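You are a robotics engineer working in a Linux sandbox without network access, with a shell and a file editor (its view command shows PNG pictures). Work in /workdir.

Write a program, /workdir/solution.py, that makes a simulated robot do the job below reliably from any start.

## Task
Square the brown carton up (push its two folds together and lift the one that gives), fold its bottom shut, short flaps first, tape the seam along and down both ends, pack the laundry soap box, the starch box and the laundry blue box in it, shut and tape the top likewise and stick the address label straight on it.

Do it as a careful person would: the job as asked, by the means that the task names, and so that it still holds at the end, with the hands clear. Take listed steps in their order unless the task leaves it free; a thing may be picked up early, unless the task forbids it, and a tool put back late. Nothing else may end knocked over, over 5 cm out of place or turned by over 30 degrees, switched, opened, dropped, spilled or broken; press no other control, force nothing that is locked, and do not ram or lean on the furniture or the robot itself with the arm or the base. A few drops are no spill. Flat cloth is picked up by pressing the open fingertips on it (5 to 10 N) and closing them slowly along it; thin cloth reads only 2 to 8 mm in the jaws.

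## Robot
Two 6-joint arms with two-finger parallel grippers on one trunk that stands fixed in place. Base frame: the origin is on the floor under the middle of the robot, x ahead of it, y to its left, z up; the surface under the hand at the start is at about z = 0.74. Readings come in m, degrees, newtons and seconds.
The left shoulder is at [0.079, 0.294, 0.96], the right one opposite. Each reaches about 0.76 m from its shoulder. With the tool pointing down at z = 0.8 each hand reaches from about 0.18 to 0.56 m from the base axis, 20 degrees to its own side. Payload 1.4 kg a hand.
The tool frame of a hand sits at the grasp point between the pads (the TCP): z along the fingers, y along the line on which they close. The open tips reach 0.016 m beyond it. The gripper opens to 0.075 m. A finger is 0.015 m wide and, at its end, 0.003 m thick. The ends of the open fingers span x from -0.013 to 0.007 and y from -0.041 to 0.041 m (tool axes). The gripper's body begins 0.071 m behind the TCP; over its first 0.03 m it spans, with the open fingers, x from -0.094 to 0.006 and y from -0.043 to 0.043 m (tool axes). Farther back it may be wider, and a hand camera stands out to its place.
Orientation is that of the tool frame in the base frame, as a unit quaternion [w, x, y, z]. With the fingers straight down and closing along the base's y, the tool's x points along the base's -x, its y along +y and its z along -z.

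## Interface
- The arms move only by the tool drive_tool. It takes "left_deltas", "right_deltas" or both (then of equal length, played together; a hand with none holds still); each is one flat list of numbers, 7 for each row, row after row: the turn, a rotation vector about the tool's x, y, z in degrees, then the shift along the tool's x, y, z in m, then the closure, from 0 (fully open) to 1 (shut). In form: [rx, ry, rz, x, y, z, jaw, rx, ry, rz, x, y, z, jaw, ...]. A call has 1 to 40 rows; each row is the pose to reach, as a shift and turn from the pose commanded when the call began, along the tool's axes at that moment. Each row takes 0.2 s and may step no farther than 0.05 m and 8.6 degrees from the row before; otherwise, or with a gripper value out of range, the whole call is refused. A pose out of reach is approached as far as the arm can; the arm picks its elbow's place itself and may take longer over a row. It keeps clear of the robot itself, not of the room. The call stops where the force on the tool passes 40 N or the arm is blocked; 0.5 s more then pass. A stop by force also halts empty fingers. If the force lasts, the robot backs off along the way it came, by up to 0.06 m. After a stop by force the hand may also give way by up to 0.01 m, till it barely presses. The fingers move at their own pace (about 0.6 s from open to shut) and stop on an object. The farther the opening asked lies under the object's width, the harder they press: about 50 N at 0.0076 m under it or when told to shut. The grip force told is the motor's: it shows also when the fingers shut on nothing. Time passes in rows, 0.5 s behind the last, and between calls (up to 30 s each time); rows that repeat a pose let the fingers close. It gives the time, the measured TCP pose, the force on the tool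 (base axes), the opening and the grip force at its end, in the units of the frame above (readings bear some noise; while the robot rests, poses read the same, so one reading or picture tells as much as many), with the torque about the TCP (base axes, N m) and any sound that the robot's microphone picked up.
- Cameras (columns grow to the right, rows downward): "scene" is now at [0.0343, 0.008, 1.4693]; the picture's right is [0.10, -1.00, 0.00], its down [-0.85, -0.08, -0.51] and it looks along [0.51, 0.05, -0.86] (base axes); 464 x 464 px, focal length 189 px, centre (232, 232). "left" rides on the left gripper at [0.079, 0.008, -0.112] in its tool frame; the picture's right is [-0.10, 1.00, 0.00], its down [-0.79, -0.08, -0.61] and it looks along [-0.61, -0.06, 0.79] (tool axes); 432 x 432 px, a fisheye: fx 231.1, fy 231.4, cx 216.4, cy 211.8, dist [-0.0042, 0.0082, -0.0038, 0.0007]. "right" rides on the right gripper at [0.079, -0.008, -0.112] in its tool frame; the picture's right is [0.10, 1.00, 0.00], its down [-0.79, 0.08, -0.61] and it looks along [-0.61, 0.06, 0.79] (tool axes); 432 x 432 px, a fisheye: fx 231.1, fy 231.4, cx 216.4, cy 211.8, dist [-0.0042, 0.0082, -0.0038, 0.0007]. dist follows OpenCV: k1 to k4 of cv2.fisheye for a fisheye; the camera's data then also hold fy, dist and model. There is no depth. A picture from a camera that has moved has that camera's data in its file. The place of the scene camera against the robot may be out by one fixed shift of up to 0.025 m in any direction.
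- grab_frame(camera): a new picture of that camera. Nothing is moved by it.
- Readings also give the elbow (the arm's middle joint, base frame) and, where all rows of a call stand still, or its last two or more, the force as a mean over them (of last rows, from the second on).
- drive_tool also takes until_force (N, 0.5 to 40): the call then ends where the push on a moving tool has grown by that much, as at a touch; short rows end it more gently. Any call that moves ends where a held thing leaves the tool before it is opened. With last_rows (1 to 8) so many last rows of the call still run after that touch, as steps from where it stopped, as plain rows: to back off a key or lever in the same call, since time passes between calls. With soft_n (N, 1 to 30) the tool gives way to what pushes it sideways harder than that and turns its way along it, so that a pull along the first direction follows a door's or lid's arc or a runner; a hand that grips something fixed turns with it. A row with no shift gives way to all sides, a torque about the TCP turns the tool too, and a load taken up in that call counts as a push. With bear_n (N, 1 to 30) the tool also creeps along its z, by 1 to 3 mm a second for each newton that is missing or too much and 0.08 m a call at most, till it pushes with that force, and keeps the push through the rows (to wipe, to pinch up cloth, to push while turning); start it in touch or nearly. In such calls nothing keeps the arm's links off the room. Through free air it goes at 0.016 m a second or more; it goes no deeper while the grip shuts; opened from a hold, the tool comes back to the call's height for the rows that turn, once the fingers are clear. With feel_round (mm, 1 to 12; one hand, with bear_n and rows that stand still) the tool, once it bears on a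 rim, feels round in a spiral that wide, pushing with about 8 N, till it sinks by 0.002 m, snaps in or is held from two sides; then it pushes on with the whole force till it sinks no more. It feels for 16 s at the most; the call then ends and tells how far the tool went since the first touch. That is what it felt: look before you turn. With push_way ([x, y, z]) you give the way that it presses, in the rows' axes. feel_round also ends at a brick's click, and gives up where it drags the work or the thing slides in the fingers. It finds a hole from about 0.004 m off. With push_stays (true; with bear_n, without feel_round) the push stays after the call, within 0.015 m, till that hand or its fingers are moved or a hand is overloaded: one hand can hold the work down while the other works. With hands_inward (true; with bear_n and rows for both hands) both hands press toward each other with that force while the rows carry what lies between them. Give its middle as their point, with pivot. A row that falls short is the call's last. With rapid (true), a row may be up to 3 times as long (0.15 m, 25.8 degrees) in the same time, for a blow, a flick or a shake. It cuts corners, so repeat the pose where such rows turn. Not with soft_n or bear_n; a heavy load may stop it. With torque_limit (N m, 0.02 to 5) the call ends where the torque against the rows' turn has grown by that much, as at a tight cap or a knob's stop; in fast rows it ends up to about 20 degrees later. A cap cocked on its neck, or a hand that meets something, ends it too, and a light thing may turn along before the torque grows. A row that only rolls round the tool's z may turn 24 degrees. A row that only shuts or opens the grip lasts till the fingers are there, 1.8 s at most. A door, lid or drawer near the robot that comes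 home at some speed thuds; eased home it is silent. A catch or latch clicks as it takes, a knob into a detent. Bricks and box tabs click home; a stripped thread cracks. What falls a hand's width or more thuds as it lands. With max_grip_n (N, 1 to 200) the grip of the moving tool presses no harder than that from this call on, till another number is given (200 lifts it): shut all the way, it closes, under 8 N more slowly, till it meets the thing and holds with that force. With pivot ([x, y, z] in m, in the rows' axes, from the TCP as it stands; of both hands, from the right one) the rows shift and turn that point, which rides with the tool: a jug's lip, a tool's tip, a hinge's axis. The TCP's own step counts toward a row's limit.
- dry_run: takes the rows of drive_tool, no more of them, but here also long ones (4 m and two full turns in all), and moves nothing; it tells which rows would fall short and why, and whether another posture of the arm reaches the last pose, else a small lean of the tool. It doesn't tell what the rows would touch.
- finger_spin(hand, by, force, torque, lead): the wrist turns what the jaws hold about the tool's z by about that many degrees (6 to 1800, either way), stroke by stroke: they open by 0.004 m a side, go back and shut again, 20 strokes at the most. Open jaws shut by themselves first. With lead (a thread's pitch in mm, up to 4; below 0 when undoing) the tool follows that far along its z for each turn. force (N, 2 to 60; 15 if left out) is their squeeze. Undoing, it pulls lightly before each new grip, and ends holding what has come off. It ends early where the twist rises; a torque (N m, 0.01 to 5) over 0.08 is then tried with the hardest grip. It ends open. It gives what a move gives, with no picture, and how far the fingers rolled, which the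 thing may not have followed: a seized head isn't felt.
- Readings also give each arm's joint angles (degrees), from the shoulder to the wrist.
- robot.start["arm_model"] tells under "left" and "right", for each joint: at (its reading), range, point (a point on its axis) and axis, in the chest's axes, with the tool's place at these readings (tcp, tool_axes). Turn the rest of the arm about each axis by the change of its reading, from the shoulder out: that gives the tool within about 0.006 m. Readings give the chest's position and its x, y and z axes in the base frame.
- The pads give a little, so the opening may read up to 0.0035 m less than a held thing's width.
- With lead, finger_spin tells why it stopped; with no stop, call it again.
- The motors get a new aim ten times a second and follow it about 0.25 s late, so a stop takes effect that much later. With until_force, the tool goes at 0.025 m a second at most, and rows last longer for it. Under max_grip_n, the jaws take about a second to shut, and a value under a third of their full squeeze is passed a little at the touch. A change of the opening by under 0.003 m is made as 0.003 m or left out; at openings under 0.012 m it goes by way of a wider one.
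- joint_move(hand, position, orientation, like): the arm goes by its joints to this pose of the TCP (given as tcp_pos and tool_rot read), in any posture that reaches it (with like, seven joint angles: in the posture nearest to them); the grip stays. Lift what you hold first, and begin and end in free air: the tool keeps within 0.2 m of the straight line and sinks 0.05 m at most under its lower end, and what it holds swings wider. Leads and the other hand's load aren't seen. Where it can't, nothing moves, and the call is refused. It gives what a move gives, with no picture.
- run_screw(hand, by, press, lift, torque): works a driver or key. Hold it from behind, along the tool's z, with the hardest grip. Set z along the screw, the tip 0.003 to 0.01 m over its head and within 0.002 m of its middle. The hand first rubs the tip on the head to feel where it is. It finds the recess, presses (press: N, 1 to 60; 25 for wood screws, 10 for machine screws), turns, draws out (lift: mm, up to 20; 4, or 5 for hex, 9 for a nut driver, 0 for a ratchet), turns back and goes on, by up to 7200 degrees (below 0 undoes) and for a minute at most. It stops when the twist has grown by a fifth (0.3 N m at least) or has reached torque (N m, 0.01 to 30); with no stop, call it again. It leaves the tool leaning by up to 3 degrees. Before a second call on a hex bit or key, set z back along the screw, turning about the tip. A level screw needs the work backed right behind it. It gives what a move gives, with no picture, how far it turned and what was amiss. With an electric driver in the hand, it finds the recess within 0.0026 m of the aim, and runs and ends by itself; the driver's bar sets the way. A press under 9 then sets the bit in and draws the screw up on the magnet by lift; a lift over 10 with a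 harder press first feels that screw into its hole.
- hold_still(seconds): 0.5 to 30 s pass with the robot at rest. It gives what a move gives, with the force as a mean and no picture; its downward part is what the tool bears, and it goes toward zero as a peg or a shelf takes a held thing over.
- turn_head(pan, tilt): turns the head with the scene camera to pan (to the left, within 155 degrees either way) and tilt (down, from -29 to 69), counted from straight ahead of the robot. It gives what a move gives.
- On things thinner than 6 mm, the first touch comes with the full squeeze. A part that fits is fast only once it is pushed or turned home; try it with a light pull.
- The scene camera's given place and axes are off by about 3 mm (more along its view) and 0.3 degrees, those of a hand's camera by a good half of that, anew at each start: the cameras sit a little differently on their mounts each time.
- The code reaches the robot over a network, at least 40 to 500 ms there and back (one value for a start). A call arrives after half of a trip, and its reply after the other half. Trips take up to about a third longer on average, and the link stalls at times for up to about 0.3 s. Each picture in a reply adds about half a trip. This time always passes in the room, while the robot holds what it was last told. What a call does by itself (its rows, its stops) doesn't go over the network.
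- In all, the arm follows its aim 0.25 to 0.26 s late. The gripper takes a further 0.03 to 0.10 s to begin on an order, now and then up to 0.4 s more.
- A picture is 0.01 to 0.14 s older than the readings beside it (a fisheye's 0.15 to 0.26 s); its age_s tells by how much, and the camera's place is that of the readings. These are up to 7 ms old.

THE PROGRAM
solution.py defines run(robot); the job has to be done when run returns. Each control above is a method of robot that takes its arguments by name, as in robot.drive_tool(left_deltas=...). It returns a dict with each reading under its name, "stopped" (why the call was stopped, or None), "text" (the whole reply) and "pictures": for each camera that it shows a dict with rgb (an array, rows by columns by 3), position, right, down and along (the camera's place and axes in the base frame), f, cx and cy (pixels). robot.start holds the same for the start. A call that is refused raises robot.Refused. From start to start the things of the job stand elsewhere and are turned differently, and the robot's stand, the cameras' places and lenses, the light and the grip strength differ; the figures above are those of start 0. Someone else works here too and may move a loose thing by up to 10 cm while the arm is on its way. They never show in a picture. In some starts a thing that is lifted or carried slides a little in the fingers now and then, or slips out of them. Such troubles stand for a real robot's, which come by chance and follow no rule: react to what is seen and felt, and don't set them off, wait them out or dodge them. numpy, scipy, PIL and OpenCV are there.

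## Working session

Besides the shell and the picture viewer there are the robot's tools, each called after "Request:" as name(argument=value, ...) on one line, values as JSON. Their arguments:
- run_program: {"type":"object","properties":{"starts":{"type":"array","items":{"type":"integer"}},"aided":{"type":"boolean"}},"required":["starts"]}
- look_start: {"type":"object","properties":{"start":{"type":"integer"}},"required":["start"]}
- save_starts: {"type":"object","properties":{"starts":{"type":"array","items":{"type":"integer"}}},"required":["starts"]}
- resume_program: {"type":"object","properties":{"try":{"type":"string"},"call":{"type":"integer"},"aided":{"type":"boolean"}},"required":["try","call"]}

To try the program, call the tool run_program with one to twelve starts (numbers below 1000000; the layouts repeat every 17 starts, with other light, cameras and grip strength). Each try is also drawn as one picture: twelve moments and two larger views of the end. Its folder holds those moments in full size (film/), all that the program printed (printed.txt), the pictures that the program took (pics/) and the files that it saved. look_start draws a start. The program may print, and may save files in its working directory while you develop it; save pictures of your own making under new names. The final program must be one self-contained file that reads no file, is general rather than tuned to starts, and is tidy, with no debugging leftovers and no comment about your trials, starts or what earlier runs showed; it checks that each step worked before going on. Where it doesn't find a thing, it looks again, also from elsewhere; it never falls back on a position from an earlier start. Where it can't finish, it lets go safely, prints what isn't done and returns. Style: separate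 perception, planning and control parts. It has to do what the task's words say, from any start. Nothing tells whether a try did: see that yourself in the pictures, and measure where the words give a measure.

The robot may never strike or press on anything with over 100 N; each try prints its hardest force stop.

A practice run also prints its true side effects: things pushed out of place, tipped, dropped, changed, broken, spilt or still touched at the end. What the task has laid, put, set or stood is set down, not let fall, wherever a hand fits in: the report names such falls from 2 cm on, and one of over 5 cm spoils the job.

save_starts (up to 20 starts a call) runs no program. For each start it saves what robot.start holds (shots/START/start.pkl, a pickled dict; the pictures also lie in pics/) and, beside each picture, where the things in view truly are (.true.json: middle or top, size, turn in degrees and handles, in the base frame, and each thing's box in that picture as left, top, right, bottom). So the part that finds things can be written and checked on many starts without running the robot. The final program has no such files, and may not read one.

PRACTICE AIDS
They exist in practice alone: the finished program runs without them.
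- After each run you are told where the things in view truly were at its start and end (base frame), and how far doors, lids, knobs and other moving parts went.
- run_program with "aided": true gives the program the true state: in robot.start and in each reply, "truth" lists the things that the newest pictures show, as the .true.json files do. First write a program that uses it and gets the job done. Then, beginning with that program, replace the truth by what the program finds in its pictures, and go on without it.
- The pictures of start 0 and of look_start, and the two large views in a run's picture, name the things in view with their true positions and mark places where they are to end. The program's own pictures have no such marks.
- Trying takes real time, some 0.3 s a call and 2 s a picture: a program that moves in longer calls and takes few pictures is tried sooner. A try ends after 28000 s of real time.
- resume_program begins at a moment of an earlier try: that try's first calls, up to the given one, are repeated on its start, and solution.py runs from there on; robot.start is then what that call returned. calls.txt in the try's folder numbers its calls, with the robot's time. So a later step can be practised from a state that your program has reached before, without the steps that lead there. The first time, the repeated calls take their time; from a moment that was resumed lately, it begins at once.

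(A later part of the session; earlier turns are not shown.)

View /workdir/v/m.png

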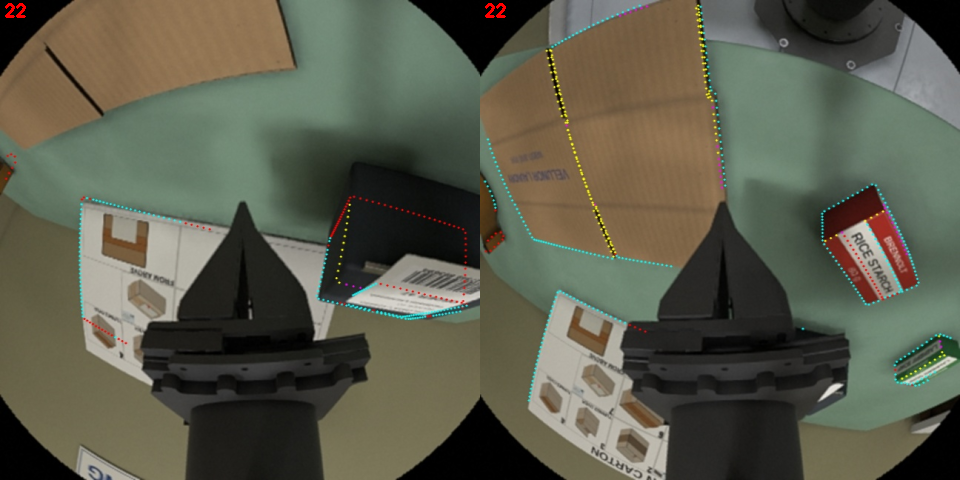

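```bash
cd /workdir && ls && cat mk.py && wc -l lib/*.py && cat lib/99_dev.py
```

```text
__pycache__
armerr.pkl
dev.py
ed.py
exp
fake.py
go.sh
lay.py
layouts.py
lg.sh
lib
lib.py
lq.sh
mk.py
mk.sh
mont.py
off.py
off1.py
off2.py
off3.py
off4.py
old
p1.py
p2.py
pics
runs
sc.sh
shots
solution.py
src
start0
v
#!/usr/bin/env python3
"""mk.py last retry [run:step ...]: dev build"""
import sys,glob,base64,os,py_compile
os.chdir('/workdir'); saved={}
for a in sys.argv[3:]:
    r,k=a.split(':'); d=glob.glob(f'runs/{r}*')[0]
    _,n,t=[l.split() for l in open(d+'/s/index') if l.split()[0]==k][0]; saved[t]=base64.b64encode(open(f'{d}/s/{k}','rb').read()).decode(); print(d,'call',n)
s=''.join(open(f).read() for f in sorted(glob.glob('lib/[0-8]*.py')))+f'\nLAST,RETRY,SAVED={sys.argv[1]},{sys.argv[2]},{saved!r}\n'+open('lib/99_dev.py').read()
open('solution.py','w').write(s); py_compile.compile('solution.py',doraise=True)
  136 lib/10_geometry.py
  151 lib/20_arm.py
  193 lib/30_things.py
  316 lib/40_perception.py
  109 lib/45_scene.py
  125 lib/50_planning.py
  374 lib/52_moves.py
   76 lib/54_places.py
  119 lib/60_control.py
  239 lib/70_job.py
   87 lib/99_dev.py
 1925 total


# ---- development only ----
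import pickle, time, os, io, base64, zlib, traceback
np.set_printoptions(precision=3, suppress=True, linewidth=200)
def freeze(o):
    class P(pickle.Pickler):
        def persistent_id(s, o):
            if isinstance(o, Spy): return '@robot'
            if isinstance(o, type) and globals().get(o.__name__) is o and o.__module__ == Pose.__module__: return o.__name__
    b = io.BytesIO(); P(b, 2).dump(o); return zlib.compress(b.getvalue())
def thaw(b, robot=None):
    u = pickle.Unpickler(io.BytesIO(zlib.decompress(b))); u.persistent_load = lambda n: robot if n == '@robot' else globals()[n]
    return u.load()
def r_(v, k=0): return ' '.join(f'{x:.{k}f}' for x in np.ravel(v))
class Spy:
    def __init__(s, robot):
        s.r, s.start, s.Refused, s.n, s.job = robot, robot.start, robot.Refused, 0, None
        s.truth = {}; s.seen = {}; s.note(robot.start); s.f = open('log.txt', 'w'); s.t0 = time.time(); s.time = 0; s.was = ()
        for d in 'ks': os.makedirs(d, exist_ok=True)
    def note(s, rep):
        if rep.get('truth'): s.seen = {t['name']: t for t in rep['truth']}; s.truth.update(s.seen)
    def __getattr__(s, name):
        def call(**kw):
            s.n += 1; rep = getattr(s.r, name)(**kw); s.note(rep); s.time = rep.get('time_s', s.time)
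            if name == 'grab_frame':
                c = kw['camera']; s.pic = dict(rep['pictures'][c]); s.camera = c; return rep
            line = f"{s.n} t{s.time:.0f} {name[:5]} " + ' '.join(f"{k[0].upper()}{len(v) // 7}" if k.endswith('deltas') else f'{k}={v}' for k, v in kw.items())
            for h in ('left', 'right'):
                if h + '_deltas' in kw: line += f" {h[0].upper()}[{r_(rep[h + '_tcp_pos'], 3)} F {r_(rep[h + '_force'])} o{rep[h + '_opening'] * 1000:.1f}]"
            known = ('time_s', 'left_', 'right_', 'chest', 'head pan', 'left joints allow', 'right joints allow', 'taken', 'stops so far')
            extra = [l for l in rep.get('text', '').split('\n') if not l.startswith(known)]
            a = s.angles(); a, s.was = ' '.join(x for x in a.split('|') if x not in s.was), a.split('|')
            s.f.write(line + ' ' + a + (' !! ' + ' | '.join(extra) if extra else '') + '\n'); s.f.flush(); return rep
        return call
    def say(s, *a): s.f.write(f'{s.n} # ' + ' '.join(str(x) for x in a) + '\n'); s.f.flush()
    def angles(s):
        T = s.truth
        if 'brown carton' not in T: return ''
        g = lambda n: f"{T[n]['now']:.0f}" if n in T else '?'
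        fl = lambda e: ','.join(g(f'brown carton {w} {e} flap') for w in ('left', 'back', 'right', 'front')); t = T['brown carton']
        return f"sq{g('brown carton left wall')}|B{fl('bottom')}|T{fl('top')}|@{r_(t['centre'], 3)} y{t['yaw']:.0f} t{t['tilt']:.0f}".replace('-0,', '0,').replace(',-0', ',0')
def spy_on(S):
    absorb, play = Scene.absorb, Hands.play
    def absorbing(scene, view, arm=None):
        pickle.dump(dict(S.pic, truth=list(S.seen.values()), scene=freeze(scene)), open(f'k/{S.n:03d}_{S.camera}.pkl', 'wb'))
        t = time.time(); seen = absorb(scene, view, arm); out = []
        for th, (n, share) in seen.items():
            T = S.seen.get({'tape gun': 'blue tape gun', 'carton': 'brown carton'}.get(th.name, th.name)); p = th.pose * th.wall(FRONT)[0] if th is scene.carton else th.pose
            if n >= 10 and (share < 0.5 or th.holder or th is scene.carton or np.linalg.norm(p.p - view.pose.p) < 0.26): out.append(f"{th.name.split()[-1 if 'box' not in th.name else -2]} {n}/{share:.2f}" + (f" [{r_((p.p - T['centre']) * 1000)}]" if T else ''))
        S.f.write(f"{S.n} look {S.camera} {' '.join(out)} A {r_(scene.carton.values[6:]).replace('-0', '0')}\n")
        im = cv2.resize(np.uint8(view.rgb), None, fx=1.5, fy=1.5, interpolation=cv2.INTER_CUBIC); o = getattr(view, 'outline', None)
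        if o is not None:
            for p, m, b in zip(view.project(o.points([t.blocks() for t in o.things])), view.matched, o.border):
                cv2.circle(im, tuple(int(v * 16) for v in (p + 0.5) * 1.5 - 0.5), 14, ((0, 255, 255) if b else (255, 255, 0)) if m > 0.5 else (255, 0, 0) if b else (255, 0, 255), -1, cv2.LINE_AA, 4)
        cv2.imwrite(f'k/{S.n:03d}.jpg', im[..., ::-1]); return seen
    def playing(hands, rows, **options):
        before = {arm: arm.joints for arm in rows}; play(hands, rows, **options)
        for arm, steps in rows.items():
            J = [arm.joints_read(p) for p, _ in steps[-6:]]
            open('lag.txt', 'a').write(f"{S.n} {arm.side} {r_(arm.joints, 2)} {r_(J[-1] - arm.joints, 2)} {r_(J[-1] - J[0], 2)} {r_(hands.give[arm], 2)}\n")
    Scene.absorb, Hands.play = absorbing, playing
    for name in [n for n in globals() if n.startswith('plan_')]:
        def told(*a, f=globals()[name], name=name, **k):
            top = not S.busy; S.busy = True; t = time.time()
            try: r = f(*a, **k)
            finally: S.busy = not top
            cs = [r] if isinstance(r, Choice) else [c for x in r for c in (x if isinstance(x, list) else [x]) if isinstance(c, Choice)]
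            if top and name == 'plan_work_place': S.say('goal', r.plan.goal.p, round(yaw_of(r.plan.goal.x)))
            if top: S.say(name, *[f"{c.arm and c.arm.name} c{c.cost:.1f} " + ' '.join(f'{k}={v:.3g}' for k, v in (c.values or {}).items() if np.isscalar(v)) for c in cs], f'({time.time() - t:.0f}s)')
            return r
        globals()[name] = told
def run(robot):
    S = Spy(robot); S.busy = False; first = 0; key = f"{robot.start['time_s']:.1f}"
    if key in SAVED: S.n, first, job = thaw(base64.b64decode(SAVED[key]), S)
    else: job = Job(S)
    spy_on(S); globals()['SPY'] = S
    for index, (name, step) in list(enumerate(job.steps()))[first:LAST + 1]:
        open(f's/{index}', 'wb').write(freeze((S.n, index, job))); open('s/index', 'a').write(f'{index} {S.n} {S.time:.1f}\n')
        S.say('=====', index, name, f'real {time.time() - S.t0:.0f}')
        try: job.attempt(step) if RETRY else step()
        except Exception as e:
            S.say('FAILED', repr(e), traceback.format_exc() if not isinstance(e, Failed) else ''); print('FAILED', index, name, e)
            for c in ('scene', 'left', 'right'): cv2.imwrite(f'k/end_{c}.jpg', np.asarray(S.grab_frame(camera=c)['pictures'][c]['rgb'])[..., ::-1])
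            return
    open(f's/{index + 1}', 'wb').write(freeze((S.n, index + 1, job))); open('s/index', 'a').write(f'{index + 1} {S.n} {S.time:.1f}\n')
    S.say('===== end', f'real {time.time() - S.t0:.0f}'); print('done', index)
```

```bash
cd /workdir && cat lib/70_job.py lib/60_control.py
```

```text
# ============================================================================
# The job
# ============================================================================

HEAD_POSES = ((-10, 50), (-40, 52), (25, 52), (-10, 66))
OVERBEND = 148   # the carton is pushed so far past square that it springs back to square
FOLD_FORCE = ((3, 5, 6, 8, 12, 20, 30, 45), (0.5, 0.9, 1.0, 1.0, 0.8, 0.52, 0.35, 0.25))   # angles and the share of the full push


class Job:
    def __init__(self, robot):
        self.scene = Scene(robot.start)
        self.hands = Hands(robot, self.scene)
        self.gun_home = self.gun_rest = None

    # ---- Looking ----

    def park(self, *arms):
        for arm in arms:
            pose = Pose((0.12, 0.52 * arm.side, 1.0), pointing(60 * arm.side, 0))
            if arm.pose.gap(pose)[0] > 0.04:
                self.hands.travel(arm, pose)

    def survey(self, wanted):
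        """Finds the things afresh with the arms out of the way, turning the head if some are not seen."""
        scene = self.scene
        self.park(*sorted(scene.arms, key=lambda arm: -arm.side * arm.pose.p[1]))
        for turns, (pan, tilt) in enumerate(HEAD_POSES):
            self.hands.call("turn_head", pan=pan, tilt=tilt)
            wanted = scene.discover(self.hands.picture(), wanted)
            if not wanted:
                break
        if turns:
            self.hands.call("turn_head", pan=HEAD_POSES[0][0], tilt=HEAD_POSES[0][1])
        missing = [thing.name for thing in wanted if thing is not scene.leaflet]
        if missing:
            raise Failed("can't find the " + " and the ".join(missing))

    def sight(self, thing, arm=None, doubt=0.005):
        """Looks at a thing through an arm's camera or the scene camera, and makes sure that it is where it should be."""
        if not thing.holder:
            self.scene.belief.loosen(thing, RESTING * doubt)
        count, share = self.hands.look(arm)[thing]
        if count < 10 or share < 0.45:
            raise Failed(f"the {thing.name} is not where it should be")

    # ---- Taking and putting ----

    def take(self, arm, thing, grip, width, force):
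        hands = self.hands
        hands.travel(arm, (thing.pose * grip).backed(0.07), min(width + 0.03, FULL_OPENING))
        self.sight(thing, arm, 0.012)
        hands.move(arm, (thing.pose * grip).backed(0.035), speed=0.12)
        self.sight(thing, arm)
        hands.settle({arm: (thing.pose * grip).backed(0.03)}, 0.003)
        hands.move(arm, thing.pose * grip)
        hands.settle({arm: thing.pose * grip}, 0.003)
        hands.grip(arm, 0, force)
        if abs(arm.opening - width) > 0.005:
            raise Failed(f"the hand has not got hold of the {thing.name}")
        self.scene.hold(thing, arm)
        hands.move(arm, arm.pose.shifted(0.06 * Z))
        self.sight(thing, arm)

    def lower(self, thing, pose, clearance):
        """Sets a held thing down at `pose` from above, and lets go of it."""
        arm, hands = thing.holder, self.hands
        grip = thing.local.inv()
        hands.move(arm, pose.shifted(0.012 * Z) * grip)
        hands.settle({arm: pose.shifted(0.012 * Z) * grip}, 0.003)
        hands.move(arm, Stop(pose * grip, loads=[(-(thing.weight + 1) * Z, pose.p)]), speed=0.04)
        self.scene.put(thing, pose, 0.005)
        hands.grip(arm, arm.opening + clearance)
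        hands.move(arm, (pose * grip).backed(0.07), speed=0.12)

    def set_down(self, thing, pose):
        arm = thing.holder
        self.hands.travel(arm, pose.shifted(0.05 * Z) * thing.local.inv())
        self.sight(thing, arm)
        self.lower(thing, pose, 0.025)
        self.sight(thing, arm)

    def move_gun(self, goals):
        gun = self.scene.gun
        choice = plan_gun_move(self.scene, goals)
        grip, goal = choice.plan
        self.take(choice.arm, gun, grip, HANDLE.size[1], FULL_GRIP)
        self.set_down(gun, goal)

    # ---- The steps ----

    def find_things(self):
        self.survey(list(self.scene.marks))

    def ready_gun(self):
        """The gun goes to a place beside the work, turned so that it can be taken the right way round for taping."""
        self.gun_home = self.gun_home or self.scene.gun.pose
        self.move_gun(gun_rests(self.scene))
        self.gun_rest = self.scene.gun.pose

    def square(self):
        scene, hands, carton = self.scene, self.hands, self.scene.carton
        left, right = scene.arms
        *choices, slide = plan_squaring(scene, OVERBEND)
        at = {choice.arm: choice.plan for choice in choices}
        for arm in scene.arms:
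            hands.travel(arm, at[arm](0, 0.015, 0.05)[0], 0)
            self.sight(carton, arm, 0.012)
        hands.follow({arm: [at[arm](0, 0.012, 0.02)[0]] for arm in scene.arms})
        for arm in scene.arms:
            self.sight(carton, arm, 0.002)
        hands.settle({arm: at[arm](0, 0.007, 0.008)[0] for arm in scene.arms}, 0.002)

        def stop(arm, angle, force, down=0.0):
            """The left finger stands on the table till the carton gives; the right one closes the gap to it."""
            low = at[left](angle, 0.006, np.interp(angle, (12, 28, 75, 90), (0, 0.009, 0.009, 0.003)))
            high = at[right](angle, -0.012, 0.003)
            way = unit(low[1] - high[1])
            if arm is left:
                return Stop(low[0], loads=[(-force * way * (1, 1, 0) - 2 * (angle < 10) * Z, low[1])])
            return Stop(high[0], loads=[(force * way - down * Z, high[1])])

        def push(*stages):
            hands.follow({arm: [stop(arm, *stage) for stage in stages] for arm in scene.arms}, speed=0.06, spin=15)
            return norm(left.pose(TIP) - right.pose(TIP))

        hands.follow({left: [stop(left, 0, 0)], right: [at[right](0, 0.005, 0.003)[0]]})
        SPY.say('touch', left.pose(TIP) - at[left](0, 0.006)[0](TIP))  # DEV
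        for force in (26, 30):
            span = push((0, 0), (1, 7))
            if span - push(*((angle, force * share) for angle, share in zip(*FOLD_FORCE))) > 0.012:
                break
            push((20, 7), (0, 7), (0, 0))
        else:
            hands.follow({arm: [at[arm](0, 0.015, 0.01)[0], at[arm](0, 0.015, 0.05)[0]] for arm in scene.arms})
            raise Failed("the carton doesn't open")
        SPY.say('span', span - norm(left.pose(TIP) - right.pose(TIP)))  # DEV
        push((60, 5), (75, 4), (85, 4), (90, 4))

        def bend(angle, down):
            return stop(right, angle, max(0, 3 - abs(angle - 92) / 10), down)

        hands.move(right, bend(92, 8), speed=0.05, spin=12)
        hands.move(left, at[left](90, 0.02, 0.01)[0], at[left](90, 0.04, 0.04)[0])
        slid = carton.pose * Pose((0.009 - slide) * X)
        bends = [bend(angle, np.interp(angle, (100, 140), (8, 4))) for angle in np.linspace(100, OVERBEND, 6)]
        bends += [bend(angle, 2) for angle in np.linspace(OVERBEND - 10, 95, 5)]
        away = [at[right](88, -0.004, 0.003)[0], at[right](80, 0.04, 0.03)[0]]
        scene.put(carton, slid, 0.008)
        scene.expect(SQUARE, 92, 4)
        self.park(left)
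        hands.move(right, *bends, *away, speed=0.07, spin=12)
        scene.expect(SQUARE, 85, 7)
        self.sight(carton, None, 0.01)
        if abs(carton.square - 90) > 20:
            raise Failed("the carton is not square")

    def stand_up(self, end):
        """Stands the lying carton up at the place of work, with that end up."""
        scene, hands, carton = self.scene, self.hands, self.scene.carton
        choice = plan_work_place(scene, end, plan_turn)
        arm, turn, wall = choice.arm, choice.plan, upper_wall(carton)
        self.park(*(other for other in scene.arms if other is not arm))
        hands.travel(arm, turn.entry(-0.02)[0], FULL_OPENING)
        self.sight(carton, arm, 0.012)
        hands.settle({arm: turn.entry(-0.015)[0]}, 0.004)
        hands.move(arm, turn.entry(0.04)[0])
        hands.move(arm, Stop(turn.entry(0.04)[1], 0.02), speed=0.04)
        hands.grip(arm, 0)
        if not 0.0012 < arm.opening < 0.008:
            raise Failed("the hand has not got hold of the flap")
        hands.move(arm, *turn.poses[:-1], speed=0.1)
        hands.move(arm, turn.poses[-1], speed=0.04)
        scene.put(carton, turn.goal, 0.012)
        scene.expect(carton.slot(end, wall), -5, 6)
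        hands.grip(arm, 0.03)
        hands.move(arm, turn.poses[-1].backed(0.06), speed=0.12)
        self.park(arm)
        self.sight(carton)

    def fold_short(self, end, wall):
        scene, hands, carton = self.scene, self.hands, self.scene.carton
        choice = plan_stroke(scene, end, wall)
        arm, at = choice.arm, choice.plan
        self.park(*(other for other in scene.arms if other is not arm))
        angles = [angle for angle in STROKE if angle > carton.angle(end, wall) - 15]
        hands.travel(arm, at(angles[0])[0].shifted(0.025 * Z), 0)
        self.sight(carton, arm, 0.01)
        hands.settle({arm: at(angles[0])[0].shifted(0.015 * Z)}, 0.003)
        hands.move(arm, *(Stop(pose, loads=[load]) for pose, load in map(at, angles)), speed=0.06, spin=20)
        hands.move(arm, *(at(angle)[0].shifted(up * Z) for angle, up in ((90, 0.005), (60, 0.02), (50, 0.06))), speed=0.1)
        scene.expect(carton.slot(end, wall), 70, 10)
        self.sight(carton, arm, 0.008)
        if carton.angle(end, wall) < 55:
            raise Failed("a short flap has not stayed folded")

    def fold_long(self, end):
        """The short flaps are held down till the first long flap lies over them."""
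        scene, hands, carton = self.scene, self.hands, self.scene.carton
        left, right = scene.arms
        holding, *pushes = plan_long_flaps(scene, end)
        walls = long_walls(carton)
        hands.travel(right, holding.plan(0.09), FULL_OPENING)
        self.sight(carton, right)
        hands.move(right, holding.plan(0.04))
        hands.settle({right: holding.plan(0.035)}, 0.002)
        hands.move(right, Stop(holding.plan(0.015), loads=[(-3 * Z, holding.plan(0.015)(TIP))]),
                   Stop(holding.plan(0), loads=[(-14 * Z, holding.plan(0)(TIP))]), speed=0.04)
        for wall in SHORT_WALLS:
            scene.expect(carton.slot(end, wall), 88, 4)
        for push, wall in zip(pushes, walls):
            arm, start = push.arm, carton.angle(end, wall)
            hands.travel(arm, push.plan(start, 0.02)[0], 0)
            self.sight(carton, arm, 0.002)
            hands.settle({arm: push.plan(start, 0.012)[0]}, 0.003)
            stops = []
            for angle in np.linspace(start, 88, 9):
                pose, point, way = push.plan(angle)
                stops.append(Stop(pose, loads=[(way * crease_moment(wall, angle) / 0.057 - min(angle / 8, 3) * Z, point)]))
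            hands.move(arm, *stops, speed=0.06)
            scene.expect(carton.slot(end, wall), 88, 4)
            if arm is left:
                hands.move(right, holding.plan(0.02), holding.plan(0.09))
        hands.follow({push.arm: [push.plan(angle, off)[0] for angle, off in ((75, 0), (55, 0.005), (45, 0.04))] for push in pushes})
        for wall in LONG_WALLS:
            scene.expect(carton.slot(end, wall), 45, 8)
        self.sight(carton, left)
        if min(carton.angle(end, wall) for wall in LONG_WALLS) < 30:
            raise Failed("a long flap has not stayed folded")

    def steps(self):
        steps = [("find the things", self.find_things), ("get the tape gun ready", self.ready_gun), ("square the carton up", self.square)]
        for end, name in ((BOTTOM, "bottom"),):
            steps.append((f"stand the carton with its {name} up", partial(self.stand_up, end)))
            steps += [(f"fold a short flap of the {name}", partial(self.fold_short, end, wall)) for wall in SHORT_WALLS]
            steps.append((f"fold the long flaps of the {name}", partial(self.fold_long, end)))
        return steps


# ============================================================================
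# Control
# ============================================================================

ROW_TIME, MAX_ROWS = 0.2, 40
FULL_GRIP = 200
Stop = namedtuple("Stop", "pose opening loads", defaults=(None, ()))


class Hands:
    """Takes the hands through true poses, allowing for their soft joints, and takes the pictures."""

    def __init__(self, robot, scene):
        self.robot, self.scene = robot, scene
        self.aim = {arm: arm.reading for arm in scene.arms}   # the commanded pose
        self.jaw = {arm: arm.opening for arm in scene.arms}
        self.trim = {arm: np.zeros(6) for arm in scene.arms}   # by how much the joints come to rest short of the command
        self.give = {arm: np.zeros(6) for arm in scene.arms}   # the part of the command that bears loads
        self.heard = ""

    def call(self, name, **arguments):
        try:
            reply = getattr(self.robot, name)(**arguments)
        except self.robot.Refused as refusal:
            raise Failed(f"{name} was refused: {refusal}") from refusal
        if "left_tcp_pos" in reply:
            self.scene.read(reply)
        self.heard = " ".join(re.findall(r"heard: (.*)", reply["text"]))
        return reply

    def picture(self, arm=None):
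        camera = arm.name if arm else "scene"
        return View(self.call("grab_frame", camera=camera)["pictures"][camera])

    def look(self, arm=None):
        return self.scene.absorb(self.picture(arm), arm)

    def wait(self, seconds):
        self.call("hold_still", seconds=seconds)

    def play(self, rows, **options):
        """Plays rows {arm: [(commanded pose, opening), ...]}."""
        for first in range(0, len(next(iter(rows.values()))), MAX_ROWS):
            deltas = {}
            for arm, steps in rows.items():
                back, steps = self.aim[arm].inv(), steps[first:first + MAX_ROWS]
                table = [(*rotvec(back.R @ pose.R), *back(pose.p), np.clip(1 - opening / FULL_OPENING, 0, 1)) for pose, opening in steps]
                deltas[arm.name + "_deltas"] = np.round(table, 5).ravel().tolist()
            reply = self.call("drive_tool", **deltas, **options)
            short = any(float(shift) > 0.008 or float(turn) > 4 for shift, turn in re.findall(r"short by ([\d.]+) m and ([\d.]+) deg", reply["text"]))
            for arm, steps in rows.items():
                self.aim[arm], self.jaw[arm] = steps[first:first + MAX_ROWS][-1]
                if reply["stopped"] or short:
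                    self.aim[arm], self.trim[arm], self.give[arm] = arm.reading, np.zeros(6), np.zeros(6)
            if reply["stopped"] or short:
                raise Failed(f"a move was stopped: {reply['stopped'] or 'out of reach'}")

    def command(self, arm, stop):
        """The joints to command for a stop."""
        joints = arm.solve(arm.eased(stop.pose))[0]
        weights = [(thing.weight * Z, stop.pose(thing.local.p)) for thing in self.scene.held_by(arm)]
        self.give[arm] = arm.give(joints, [*stop.loads, *weights])
        return np.clip(joints + self.give[arm] + self.trim[arm], JOINT_LOW + 0.5, JOINT_HIGH - 0.5)

    def follow(self, paths, speed=0.08, spin=30.0, **options):
        """Moves hands together along {arm: [pose or Stop, ...]}, in straight pieces."""
        rows = {arm: [(self.aim[arm], self.jaw[arm])] for arm in paths}
        for stops in zip(*paths.values()):
            stops = {arm: stop if isinstance(stop, Stop) else Stop(stop) for arm, stop in zip(paths, stops)}
            goals = {arm: arm.reading_at(self.command(arm, stop)) for arm, stop in stops.items()}
            shift, turn = np.max([rows[arm][-1][0].gap(goals[arm]) for arm in paths], axis=0)
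            count = max(1, math.ceil(max(shift / speed, turn / spin) / ROW_TIME))
            for arm, stop in stops.items():
                pose, opening = rows[arm][-1]
                change = 0.0 if stop.opening is None else stop.opening - opening
                rows[arm] += [(pose.toward(goals[arm], t), opening + t * change) for t in np.arange(1, count + 1) / count]
        self.play({arm: steps[1:] + steps[-1:] for arm, steps in rows.items()}, **options)

    def move(self, arm, *stops, **options):
        self.follow({arm: stops}, **options)

    def grip(self, arm, opening, force=FULL_GRIP):
        self.play({arm: [(self.aim[arm], opening)]}, max_grip_n=force)

    def rest(self, arm):
        """In free air: learns by how much the arm has stopped short."""
        self.trim[arm] = arm.joints_read(self.aim[arm]) - arm.joints - self.give[arm]

    def settle(self, poses, tolerance=0.0015):
        """In free air: brings the hands' fingertips to {arm: pose} exactly."""
        for _ in range(3):
            for arm in poses:
                self.rest(arm)
            paths = {arm: [pose] for arm, pose in poses.items() if norm(arm.pose(TIP) - pose(TIP)) > tolerance}
            if not paths:
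                return
            self.follow(paths)

    def travel(self, arm, pose, opening=None, without=()):
        """Takes a hand to a pose through free air."""
        opening = self.jaw[arm] if opening is None else opening
        loads = [carried(thing.local, thing.balls()) for thing in self.scene.held_by(arm)]
        hand = np.vstack([hand_balls(arm.opening), *(loads or [hand_balls(opening)])])
        room = Room.of(self.scene, arm, without)
        goal, margin = arm.solve(arm.eased(pose))
        way = margin > 0 and room.gap(arm.balls(goal, hand)) > -0.012 and find_way(arm.joints, goal, lambda joints: room.gap(arm.balls(joints, hand)))
        if not way:
            raise Failed(f"the {arm.name} hand finds no clear way")
        postures = np.vstack([way[0], *(joint_line(a, b, 2.0)[1:] for a, b in zip(way, way[1:]))])
        postures += np.linspace(arm.joints_read(self.aim[arm]) - way[0], self.command(arm, Stop(pose)) - goal, len(postures))
        poses = [arm.reading_at(joints) for joints in postures]
        elapsed = np.cumsum([0] + [max(np.divide(a.gap(b), (0.23, 40))) + 1e-6 for a, b in zip(poses, poses[1:])])
        progress = np.linspace(0, 1, 2 + int(elapsed[-1] / ROW_TIME))[1:]
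        postures = np.column_stack([np.interp(progress * elapsed[-1], elapsed, column) for column in postures.T])
        rows = [(arm.reading_at(joints), self.jaw[arm] + t * (opening - self.jaw[arm])) for joints, t in zip(postures, progress)]
        self.play({arm: rows + rows[-1:]})
        self.rest(arm)
```

```bash
cd /workdir && cat lib/10_geometry.py lib/20_arm.py lib/30_things.py
```

```text
import copy
import math
import re
from collections import namedtuple
from functools import partial
from itertools import product

import cv2
import numpy as np
from scipy import ndimage
from scipy.spatial.distance import cdist
from scipy.spatial.transform import Rotation


# ============================================================================
# Geometry
# ============================================================================

X, Y, Z = np.eye(3)


def vec(*values):
    return np.array(values, float)


def norm(v):
    return math.sqrt(np.dot(v, v))


def unit(v):
    return np.asarray(v, float) / norm(v)


def cross(a, b):
    return vec(a[1] * b[2] - a[2] * b[1], a[2] * b[0] - a[0] * b[2], a[0] * b[1] - a[1] * b[0])


def sin(degrees):
    return math.sin(math.radians(degrees))


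def cos(degrees):
    return math.cos(math.radians(degrees))


def tan(degrees):
    return math.tan(math.radians(degrees))


def atan2(y, x):
    return math.degrees(math.atan2(y, x))


def wrap(degrees, period=360.0):
    return (degrees + period / 2) % period - period / 2


def heading(degrees):
    return vec(cos(degrees), sin(degrees), 0.0)


def yaw_of(v):
    return atan2(v[1], v[0])


def from_rotvec(degrees):
    return cv2.Rodrigues(np.radians(degrees))[0]


def rotvec(R):
    """Rotation vector of R, in degrees."""
    return np.degrees(cv2.Rodrigues(R)[0].ravel())


def rot(axis, degrees):
    return from_rotvec(axis * (degrees / norm(axis)))


def frame(z, x):
    """Axes with z as given and x as near to the given one as can be."""
    z = unit(z)
    x = unit(x - z * np.dot(x, z))
    return np.array([x, cross(z, x), z]).T


class Pose:
    """A place p and axes R; `a * b` chains poses and `a(points)` carries points."""

    def __init__(self, p=np.zeros(3), R=np.eye(3)):
        self.p = np.asarray(p, float)
        self.R = R

    def __mul__(self, other):
        return Pose(self.p + self.R @ other.p, self.R @ other.R)

    def __call__(self, points):
        return points @ self.R.T + self.p

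    x = property(lambda self: self.R[:, 0])
    y = property(lambda self: self.R[:, 1])
    z = property(lambda self: self.R[:, 2])

    def inv(self):
        return Pose(-self.p @ self.R, self.R.T)

    def shifted(self, d):
        return Pose(self.p + d, self.R)

    def backed(self, distance):
        return self.shifted(-distance * self.z)

    def turned(self, R, about=None):
        about = self.p if about is None else about
        return Pose(about + R @ (self.p - about), R @ self.R)

    def toward(self, other, t):
        return Pose(self.p + t * (other.p - self.p), self.R @ from_rotvec(t * rotvec(self.R.T @ other.R)))

    def gap(self, other):
        """Distance in metres and in degrees."""
        return norm(self.p - other.p), norm(rotvec(self.R.T @ other.R))


def nudge(values):
    """The pose for a shift and a rotation vector."""
    return Pose(values[:3].copy(), from_rotvec(values[3:6]))


def pointing(azimuth, tilt, roll=0.0):
    """Tool axes with the fingers `tilt` off straight down toward `azimuth`; at roll 0 the camera rides on the near side."""
    return rot(heading(azimuth + 90), -tilt) @ frame(-Z, heading(azimuth + 180 + roll))


def tool_at(point, R, spot):
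    """The tool pose with axes R that has its own point `spot` at `point`."""
    return Pose(point - R @ spot, R)


# ============================================================================
# Arm model
# ============================================================================

FULL_OPENING = 0.075
UPPER_ARM, FOREARM, FOREARM_CRANK, WRIST_LINK = 0.264, 0.2523, 13.76, 0.074
TCP_FROM_WRIST = vec(0.044, 0.0, 0.1663)
TIP = vec(0, 0, 0.016)
JOINT_LOW = vec(-148, -88, 2, -88, 2, -118)
JOINT_HIGH = vec(173, 118, 175, 88, 178, 118)
JOINT_STIFFNESS = vec(4.2, 4.2, 4.2, 0.24, 0.24, 0.2)   # N m per degree


def hand_balls(opening):
    """Balls (x, y, z, radius in tool axes) that cover a hand, from the fingertips up."""
    balls = []
    for z, back, thickness in ((0.0145, -0.007, 0.003), (0.002, -0.018, 0.006), (-0.011, -0.03, 0.009), (-0.024, -0.043, 0.013),
                               (-0.037, -0.057, 0.017), (-0.049, -0.076, 0.021), (-0.061, -0.094, 0.024)):
        for x in np.linspace(0.008 - thickness / 2, back + thickness / 2, 2 + int(-back / 0.024)):
            balls += [(x, side * (opening + thickness) / 2, z, thickness / 2 + 0.001) for side in (-1, 1)]
    balls += [(x, y, -0.083, 0.014) for x in np.linspace(-0.082, -0.006, 4) for y in np.linspace(-0.032, 0.032, 4)]
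    balls += [(-0.078, 0, -0.1, 0.018)] + [(-0.042, 0, z, 0.031) for z in np.linspace(-0.11, -0.19, 4)]
    balls += [(x, 0, -0.12, 0.010) for x in (0.0, 0.02, 0.04, 0.06)] + [(0.086, 0, -0.121, 0.024)]
    return np.array(balls)


def carried(pose, balls):
    return np.column_stack([pose(balls[:, :3]), balls[:, 3]])


class Arm:
    """An arm's kinematics. `values` tells how it truly stands against its readings: base, joints and tool."""

    SPREAD = vec(0.012, 0.006, 0.006, *[0.8] * 3, 0.7, 0.8, 0.8, 2.5, 1.8, 2.2, *[0.002] * 3, *[0.5] * 3)
    DRIFT = vec(*[0.0005] * 3, *[0.0] * 3, 0.1, 0.15, 0.15, 0.5, 0.4, 0.4, *[0.0005] * 3, *[0.1] * 3)

    def __init__(self, name):
        self.name = name
        self.side = 1.0 if name == "left" else -1.0
        self.mount = vec(0.06, 0.3 * self.side, 0.96)
        self.reading = Pose()
        self.opening = FULL_OPENING
        self.set(np.zeros(len(self.SPREAD)))

    def set(self, values):
        self.values = values
        self.base = nudge(values[:6]).shifted(self.mount)
        self.offsets = values[6:12]
        self.tool = nudge(values[12:])
        self.base_inv, self.tool_inv = self.base.inv(), self.tool.inv()

    def _solve(self, pose):
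        wrist = pose.p - pose.R @ TCP_FROM_WRIST
        azimuth = yaw_of(wrist)
        c, s = cos(azimuth), sin(azimuth)
        (x0, y0, z0), (x1, y1, z1), (x2, y2, z2) = pose.R.tolist()
        swing = math.degrees(math.asin(max(-1.0, min(1.0, c * z1 - s * z0))))
        pitch = (atan2(c * z0 + s * z1, z2) + 45) % 360 - 45
        cp, sp = cos(pitch), sin(pitch)
        out, up = math.hypot(wrist[0], wrist[1]) - 0.02 - WRIST_LINK * sp, wrist[2] - WRIST_LINK * cp
        span = math.hypot(out, up)
        cosine = (span ** 2 - UPPER_ARM ** 2 - FOREARM ** 2) / (2 * UPPER_ARM * FOREARM)
        bend = math.degrees(math.acos(max(-1.0, min(1.0, cosine))))
        shoulder = atan2(out, up) - atan2(FOREARM * sin(bend), UPPER_ARM + FOREARM * cos(bend))
        elbow = bend + FOREARM_CRANK
        roll = atan2(sp * y2 - cp * (c * y0 + s * y1), cp * (c * x0 + s * x1) - sp * x2)
        joints = vec(-self.side * azimuth, shoulder, elbow, pitch - shoulder - elbow, 90 + self.side * swing, -self.side * roll)
        return joints, 1000 * (UPPER_ARM + FOREARM - 0.003 - span)

    def _links(self, joints):
        out = heading(-self.side * joints[0])
        across = vec(-out[1], out[0], 0.0)

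        def lean(degrees):
            return sin(degrees) * out + cos(degrees) * Z

        pitch = joints[1] + joints[2] + joints[3]
        shoulder = 0.02 * out
        elbow = shoulder + UPPER_ARM * lean(joints[1])
        knuckle = elbow + FOREARM * lean(joints[1] + joints[2] - FOREARM_CRANK)
        wrist = knuckle + WRIST_LINK * lean(pitch)
        swing = self.side * (joints[4] - 90)
        z, x = cos(swing) * lean(pitch) + sin(swing) * across, lean(pitch + 90)
        R = rot(z, -self.side * joints[5]) @ np.array([x, cross(z, x), z]).T
        return np.array([shoulder, elbow, knuckle, wrist]), Pose(wrist + R @ TCP_FROM_WRIST, R)

    def solve(self, pose):
        """Joint readings for a true tool pose and their least distance from a limit (below 0: out of reach)."""
        joints, stretch = self._solve(self.base_inv * pose * self.tool_inv)
        joints -= self.offsets
        return joints, min(min(joints - JOINT_LOW), min(JOINT_HIGH - joints), stretch + 0.6 * self.offsets[2])

    def margin(self, *poses):
        return min(self.solve(pose)[1] for pose in poses)

    def eased(self, pose):
        """The pose, turned about the fingertips as little as brings it within reach."""
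        for _ in range(10):
            margin, tip = self.margin(pose), pose(TIP)
            if margin > 2:
                break
            slope = vec(*(self.margin(pose.turned(rot(axis, 1), tip)) - margin for axis in (X, Y, Z))) + 1e-9
            pose = pose.turned(rot(slope, min((2.5 - margin) / norm(slope), 2.5)), tip)
        return pose

    def at(self, joints):
        """The true tool pose for joint readings."""
        return self.base * self._links(joints + self.offsets)[1] * self.tool

    def joints_read(self, reading):
        return self._solve(reading.shifted(-self.mount))[0]

    def reading_at(self, joints):
        return self._links(joints)[1].shifted(self.mount)

    @property
    def joints(self):
        return self.joints_read(self.reading)

    @property
    def pose(self):
        return self.at(self.joints)

    def give(self, joints, loads):
        """How far the command must lie beyond the joints for the soft arm to exert the loads (force, point)."""
        links, tool = self._links(joints + self.offsets)
        shoulder, elbow, knuckle, wrist = self.base(links)
        across = heading(90 - self.side * joints[0])
        axes = (-self.side * Z, across, across, across, self.side * cross(unit(wrist - knuckle), across), -self.side * tool.z)
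        pivots = (self.base.p, shoulder, elbow, knuckle, wrist, wrist)
        return [sum(axis @ cross(point - pivot, force) for force, point in loads) for axis, pivot in zip(axes, pivots)] / JOINT_STIFFNESS

    def balls(self, joints, on_tool):
        """Balls that cover the arm, with the balls `on_tool` riding on its tool."""
        links, tool = self._links(joints + self.offsets)
        shoulder, elbow, knuckle, wrist = self.base(links)
        across = heading(90 - self.side * joints[0])
        crank = elbow + 0.06 * rot(across, FOREARM_CRANK - 90) @ unit(knuckle - elbow)
        outward = cross(unit(wrist - knuckle), across)
        centres = LINK_MIX @ np.array([shoulder, elbow, crank, knuckle, wrist, outward])
        return np.vstack([carried(self.base * tool * self.tool, on_tool), np.column_stack([centres, LINK_RADII])])

    def body(self):
        return self.balls(self.joints, hand_balls(self.opening))


LINK_MIX = np.vstack([np.linspace([0.5, 0.5, 0, 0, 0, 0], [0, 1, 0, 0, 0, 0], 3), np.linspace([0, 0, 1, 0, 0, 0], [0, 0, 0, 1, 0, 0], 7),
                      [[0, 0, 0, 0, 1, 0.072], [0, 0, 0, 0, 1, 0.04], [0, 0, 0, 0.5, 0.5, 0.05]]])
LINK_RADII = np.r_[np.linspace(0.05, 0.07, 3), np.linspace(0.06, 0.048, 7), 0.04, 0.036, 0.04]


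# ============================================================================
# Shapes of the things
# ============================================================================

TABLE_Z = 0.74
BROWN, ORANGE, RED, GREEN, BLUE, WHITE, DARK, TABLETOP = range(8)
CORNERS = np.array(list(product((-1.0, 1.0), repeat=3)))


class Block:
    """An oblong with its middle and axes at `pose`."""

    def __init__(self, pose, size, colour=DARK):
        self.pose, self.size, self.colour = pose, np.asarray(size, float), colour

    def corners(self):
        return self.pose(CORNERS * self.size / 2)

    def moved(self, pose):
        return Block(pose * self.pose, self.size, self.colour)


def cover(blocks):
    """Small balls all over the blocks."""
    grids = [block.pose(np.array(list(product(*(np.linspace(-side / 2, side / 2, 2 + int(side / 0.06)) if side > 0.005 else (0.0,)
                                                 for side in block.size))))) for block in blocks]
    return np.pad(np.vstack(grids), ((0, 0), (0, 1)), constant_values=0.002)


def disc(middle, radius, height, colour, count):
    side = 2 * radius * tan(90 / count)
    return [Block(Pose(middle, rot(Z, 180 * i / count)), (2 * radius, side, height), colour) for i in range(count)]


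class Solids:
    """Many blocks, for quick distances and rays."""

    def __init__(self, blocks):
        self.blocks = blocks
        self.p = np.array([block.pose.p for block in blocks])
        self.R = np.array([block.pose.R for block in blocks])
        self.half = np.array([block.size / 2 for block in blocks])

    def gap(self, balls):
        """Least distance between the blocks and the balls."""
        q = np.abs((balls[:, :3] - self.p[:, None]) @ self.R) - self.half[:, None]
        distance = np.sqrt((np.maximum(q, 0) ** 2).sum(axis=2)) + np.minimum(q.max(axis=2), 0)
        return float((distance - balls[:, 3]).min())

    def cast(self, origin, rays):
        """For each ray, the first block that it meets (or -1), how far off, and the normal of that face."""
        first, depth, normal = np.full(len(rays), -1), np.full(len(rays), 9.0), np.zeros((len(rays), 3))
        for index, (p, R, half) in enumerate(zip(self.p, self.R, self.half)):
            near = np.flatnonzero((rays @ (p - origin)) ** 2 > (p - origin) @ (p - origin) - half @ half)
            start, slope = (origin - p) @ R, 1 / (rays[near] @ R + 1e-12)
            enter, leave = -start * slope - half * np.abs(slope), -start * slope + half * np.abs(slope)
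            distance = enter.max(axis=1)
            hit = (distance > 0) & (distance < leave.min(axis=1)) & (distance < depth[near] - 1e-5)
            first[near[hit]], depth[near[hit]], normal[near[hit]] = index, distance[hit], R.T[enter[hit].argmax(axis=1)]
        return first, depth, normal


class Thing:
    """A thing on the table or in a hand. `values` is its shift and turn from where it was last put."""

    def __init__(self, name, parts, height, symmetry=180, hull=None, weight=0.0):
        self.name, self.own_parts, self.own_hull = name, parts, hull
        self.height, self.symmetry, self.weight = height, symmetry, weight
        self.values = np.zeros(6)
        self.found = False
        self.put(Pose((0, 0, TABLE_Z + height)))

    def set(self, values):
        self.values = values

    def put(self, pose, holder=None):
        self.holder = holder
        self.anchor = Pose(pose.p)
        self.attitude = (holder.pose if holder else self.anchor).inv() * pose
        self.set(np.r_[np.zeros(6), self.values[6:]])

    @property
    def local(self):
        return nudge(self.values) * self.attitude

    @property
    def pose(self):
        return (self.holder.pose if self.holder else self.anchor) * self.local

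    def parts(self):
        return self.own_parts

    def blocks(self, pose=None):
        """The blocks whose edges show in pictures."""
        pose = pose or self.pose
        return [part.moved(pose) for part in self.parts()]

    def hull(self, pose=None):
        """The blocks that hold all of it."""
        pose = pose or self.pose
        return [part.moved(pose) for part in self.own_hull or self.parts()]

    def balls(self):
        return cover(self.hull(Pose()))


def packet(name, size, colour):
    band = Block(Pose(size[2] / 2 * Z), (0.97 * size[0], 0.36 * size[1], 0.0002), WHITE)
    body = Block(Pose(), size, colour)
    return Thing(name, [body, band], size[2] / 2, hull=[body], weight=1.0)


HANDLE = Block(Pose((-0.0865, -0.018, 0)), (0.131, 0.02, 0.03), BLUE)
ROLL = vec(0.0385, 0.009, 0.0)
ROLLER = vec(0.141, -0.050, 0.0)
LABEL = Block(Pose((0, -0.026, 0.0378)), (0.076, 0.114, 0.0005), WHITE)


def tape_gun():
    nose = Block(Pose(ROLLER), (0.02, 0.02, 0.052))
    parts = [HANDLE, nose, *disc(ROLL, 0.0532, 0.05, ORANGE, 8), *disc(ROLL, 0.0364, 0.051, BLUE, 6)]
    hull = [HANDLE, Block(Pose((0.07, -0.035, 0)), (0.166, 0.054, 0.058)), *disc(ROLL, 0.054, 0.058, ORANGE, 4)]
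    return Thing("tape gun", parts, 0.029, 360, hull, 5.3)


def label_feeder():
    return Thing("label feeder", [Block(Pose((0, 0.004, -0.001)), (0.118, 0.107, 0.073)), LABEL], 0.0375, 360)


def leaflet():
    return Thing("leaflet", [Block(Pose(R=rot(X, -30)), (0.422, 0.001, 0.302), WHITE)], 0.135, 360)


LENGTH, WIDTH, HEIGHT = 0.200, 0.140, 0.096   # between the creases
CARD, FLAP = 0.004, 0.072
BOTTOM, TOP = -1, 1
LEFT, BACK, RIGHT, FRONT = range(4)
SHORT_WALLS, LONG_WALLS = (LEFT, RIGHT), (BACK, FRONT)
FLAPS = list(product((BOTTOM, TOP), range(4)))
SQUARE = 6   # index of the angle by which the carton is opened; the flaps' angles follow it


class Carton(Thing):
    """Its x goes to the left wall, y to the back wall and z to the top. Squared, and with a flap shut, the angle is 90."""

    def __init__(self):
        super().__init__("carton", None, WIDTH / 2 + CARD)
        self.values = np.r_[np.zeros(6), 2.0, np.zeros(len(FLAPS))]
        self.put(Pose(self.anchor.p, frame(X, Y)))

    @property
    def square(self):
        return self.values[SQUARE]

    @staticmethod
    def slot(end, wall):
        return SQUARE + 1 + FLAPS.index((end, wall))

    def angle(self, end, wall):
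        return self.values[self.slot(end, wall)]

    def wall(self, wall):
        """A wall's middle in the carton's frame, with x along it, y to the inside and z to the top; and its length."""
        long_side, short_side = LENGTH * X, WIDTH * heading(180 - self.square)
        along = (short_side, -long_side, -short_side, long_side)[wall]
        middle = ((long_side, short_side, -long_side, -short_side)[wall] + short_side - WIDTH * Y) / 2
        R = frame(Z, along)
        return Pose(middle - CARD / 2 * R[:, 1], R), norm(along)

    def hinge(self, end, wall):
        """A flap's hinge in the carton's frame, with x along it, y to the inside and z the way that the open flap stands."""
        rise = HEIGHT / 2 - (CARD if wall in SHORT_WALLS else 0)
        return self.wall(wall)[0] * Pose(end * rise * Z, np.diag([end, 1.0, end]))

    def flap(self, end, wall, angle):
        """The hinge's frame turned along with the flap."""
        return self.hinge(end, wall) * Pose(R=rot(X, -angle))

    def parts(self):
        """The four walls, then the flaps in the order of FLAPS."""
        walls = [self.wall(wall) for wall in range(4)]
        parts = [Block(pose, (length, CARD, HEIGHT - 2 * CARD * (wall in SHORT_WALLS)), BROWN) for wall, (pose, length) in enumerate(walls)]
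        for end, wall in FLAPS:
            middle = self.flap(end, wall, self.angle(end, wall)) * Pose(FLAP / 2 * Z)
            parts.append(Block(middle, (walls[wall][1] - 0.006, CARD, FLAP), BROWN))
        return parts

    def blocks_but(self, end, *walls):
        """All blocks but those of some flaps."""
        left_out = [4 + FLAPS.index((end, wall)) for wall in walls]
        return [block for index, block in enumerate(self.blocks()) if index not in left_out]
```

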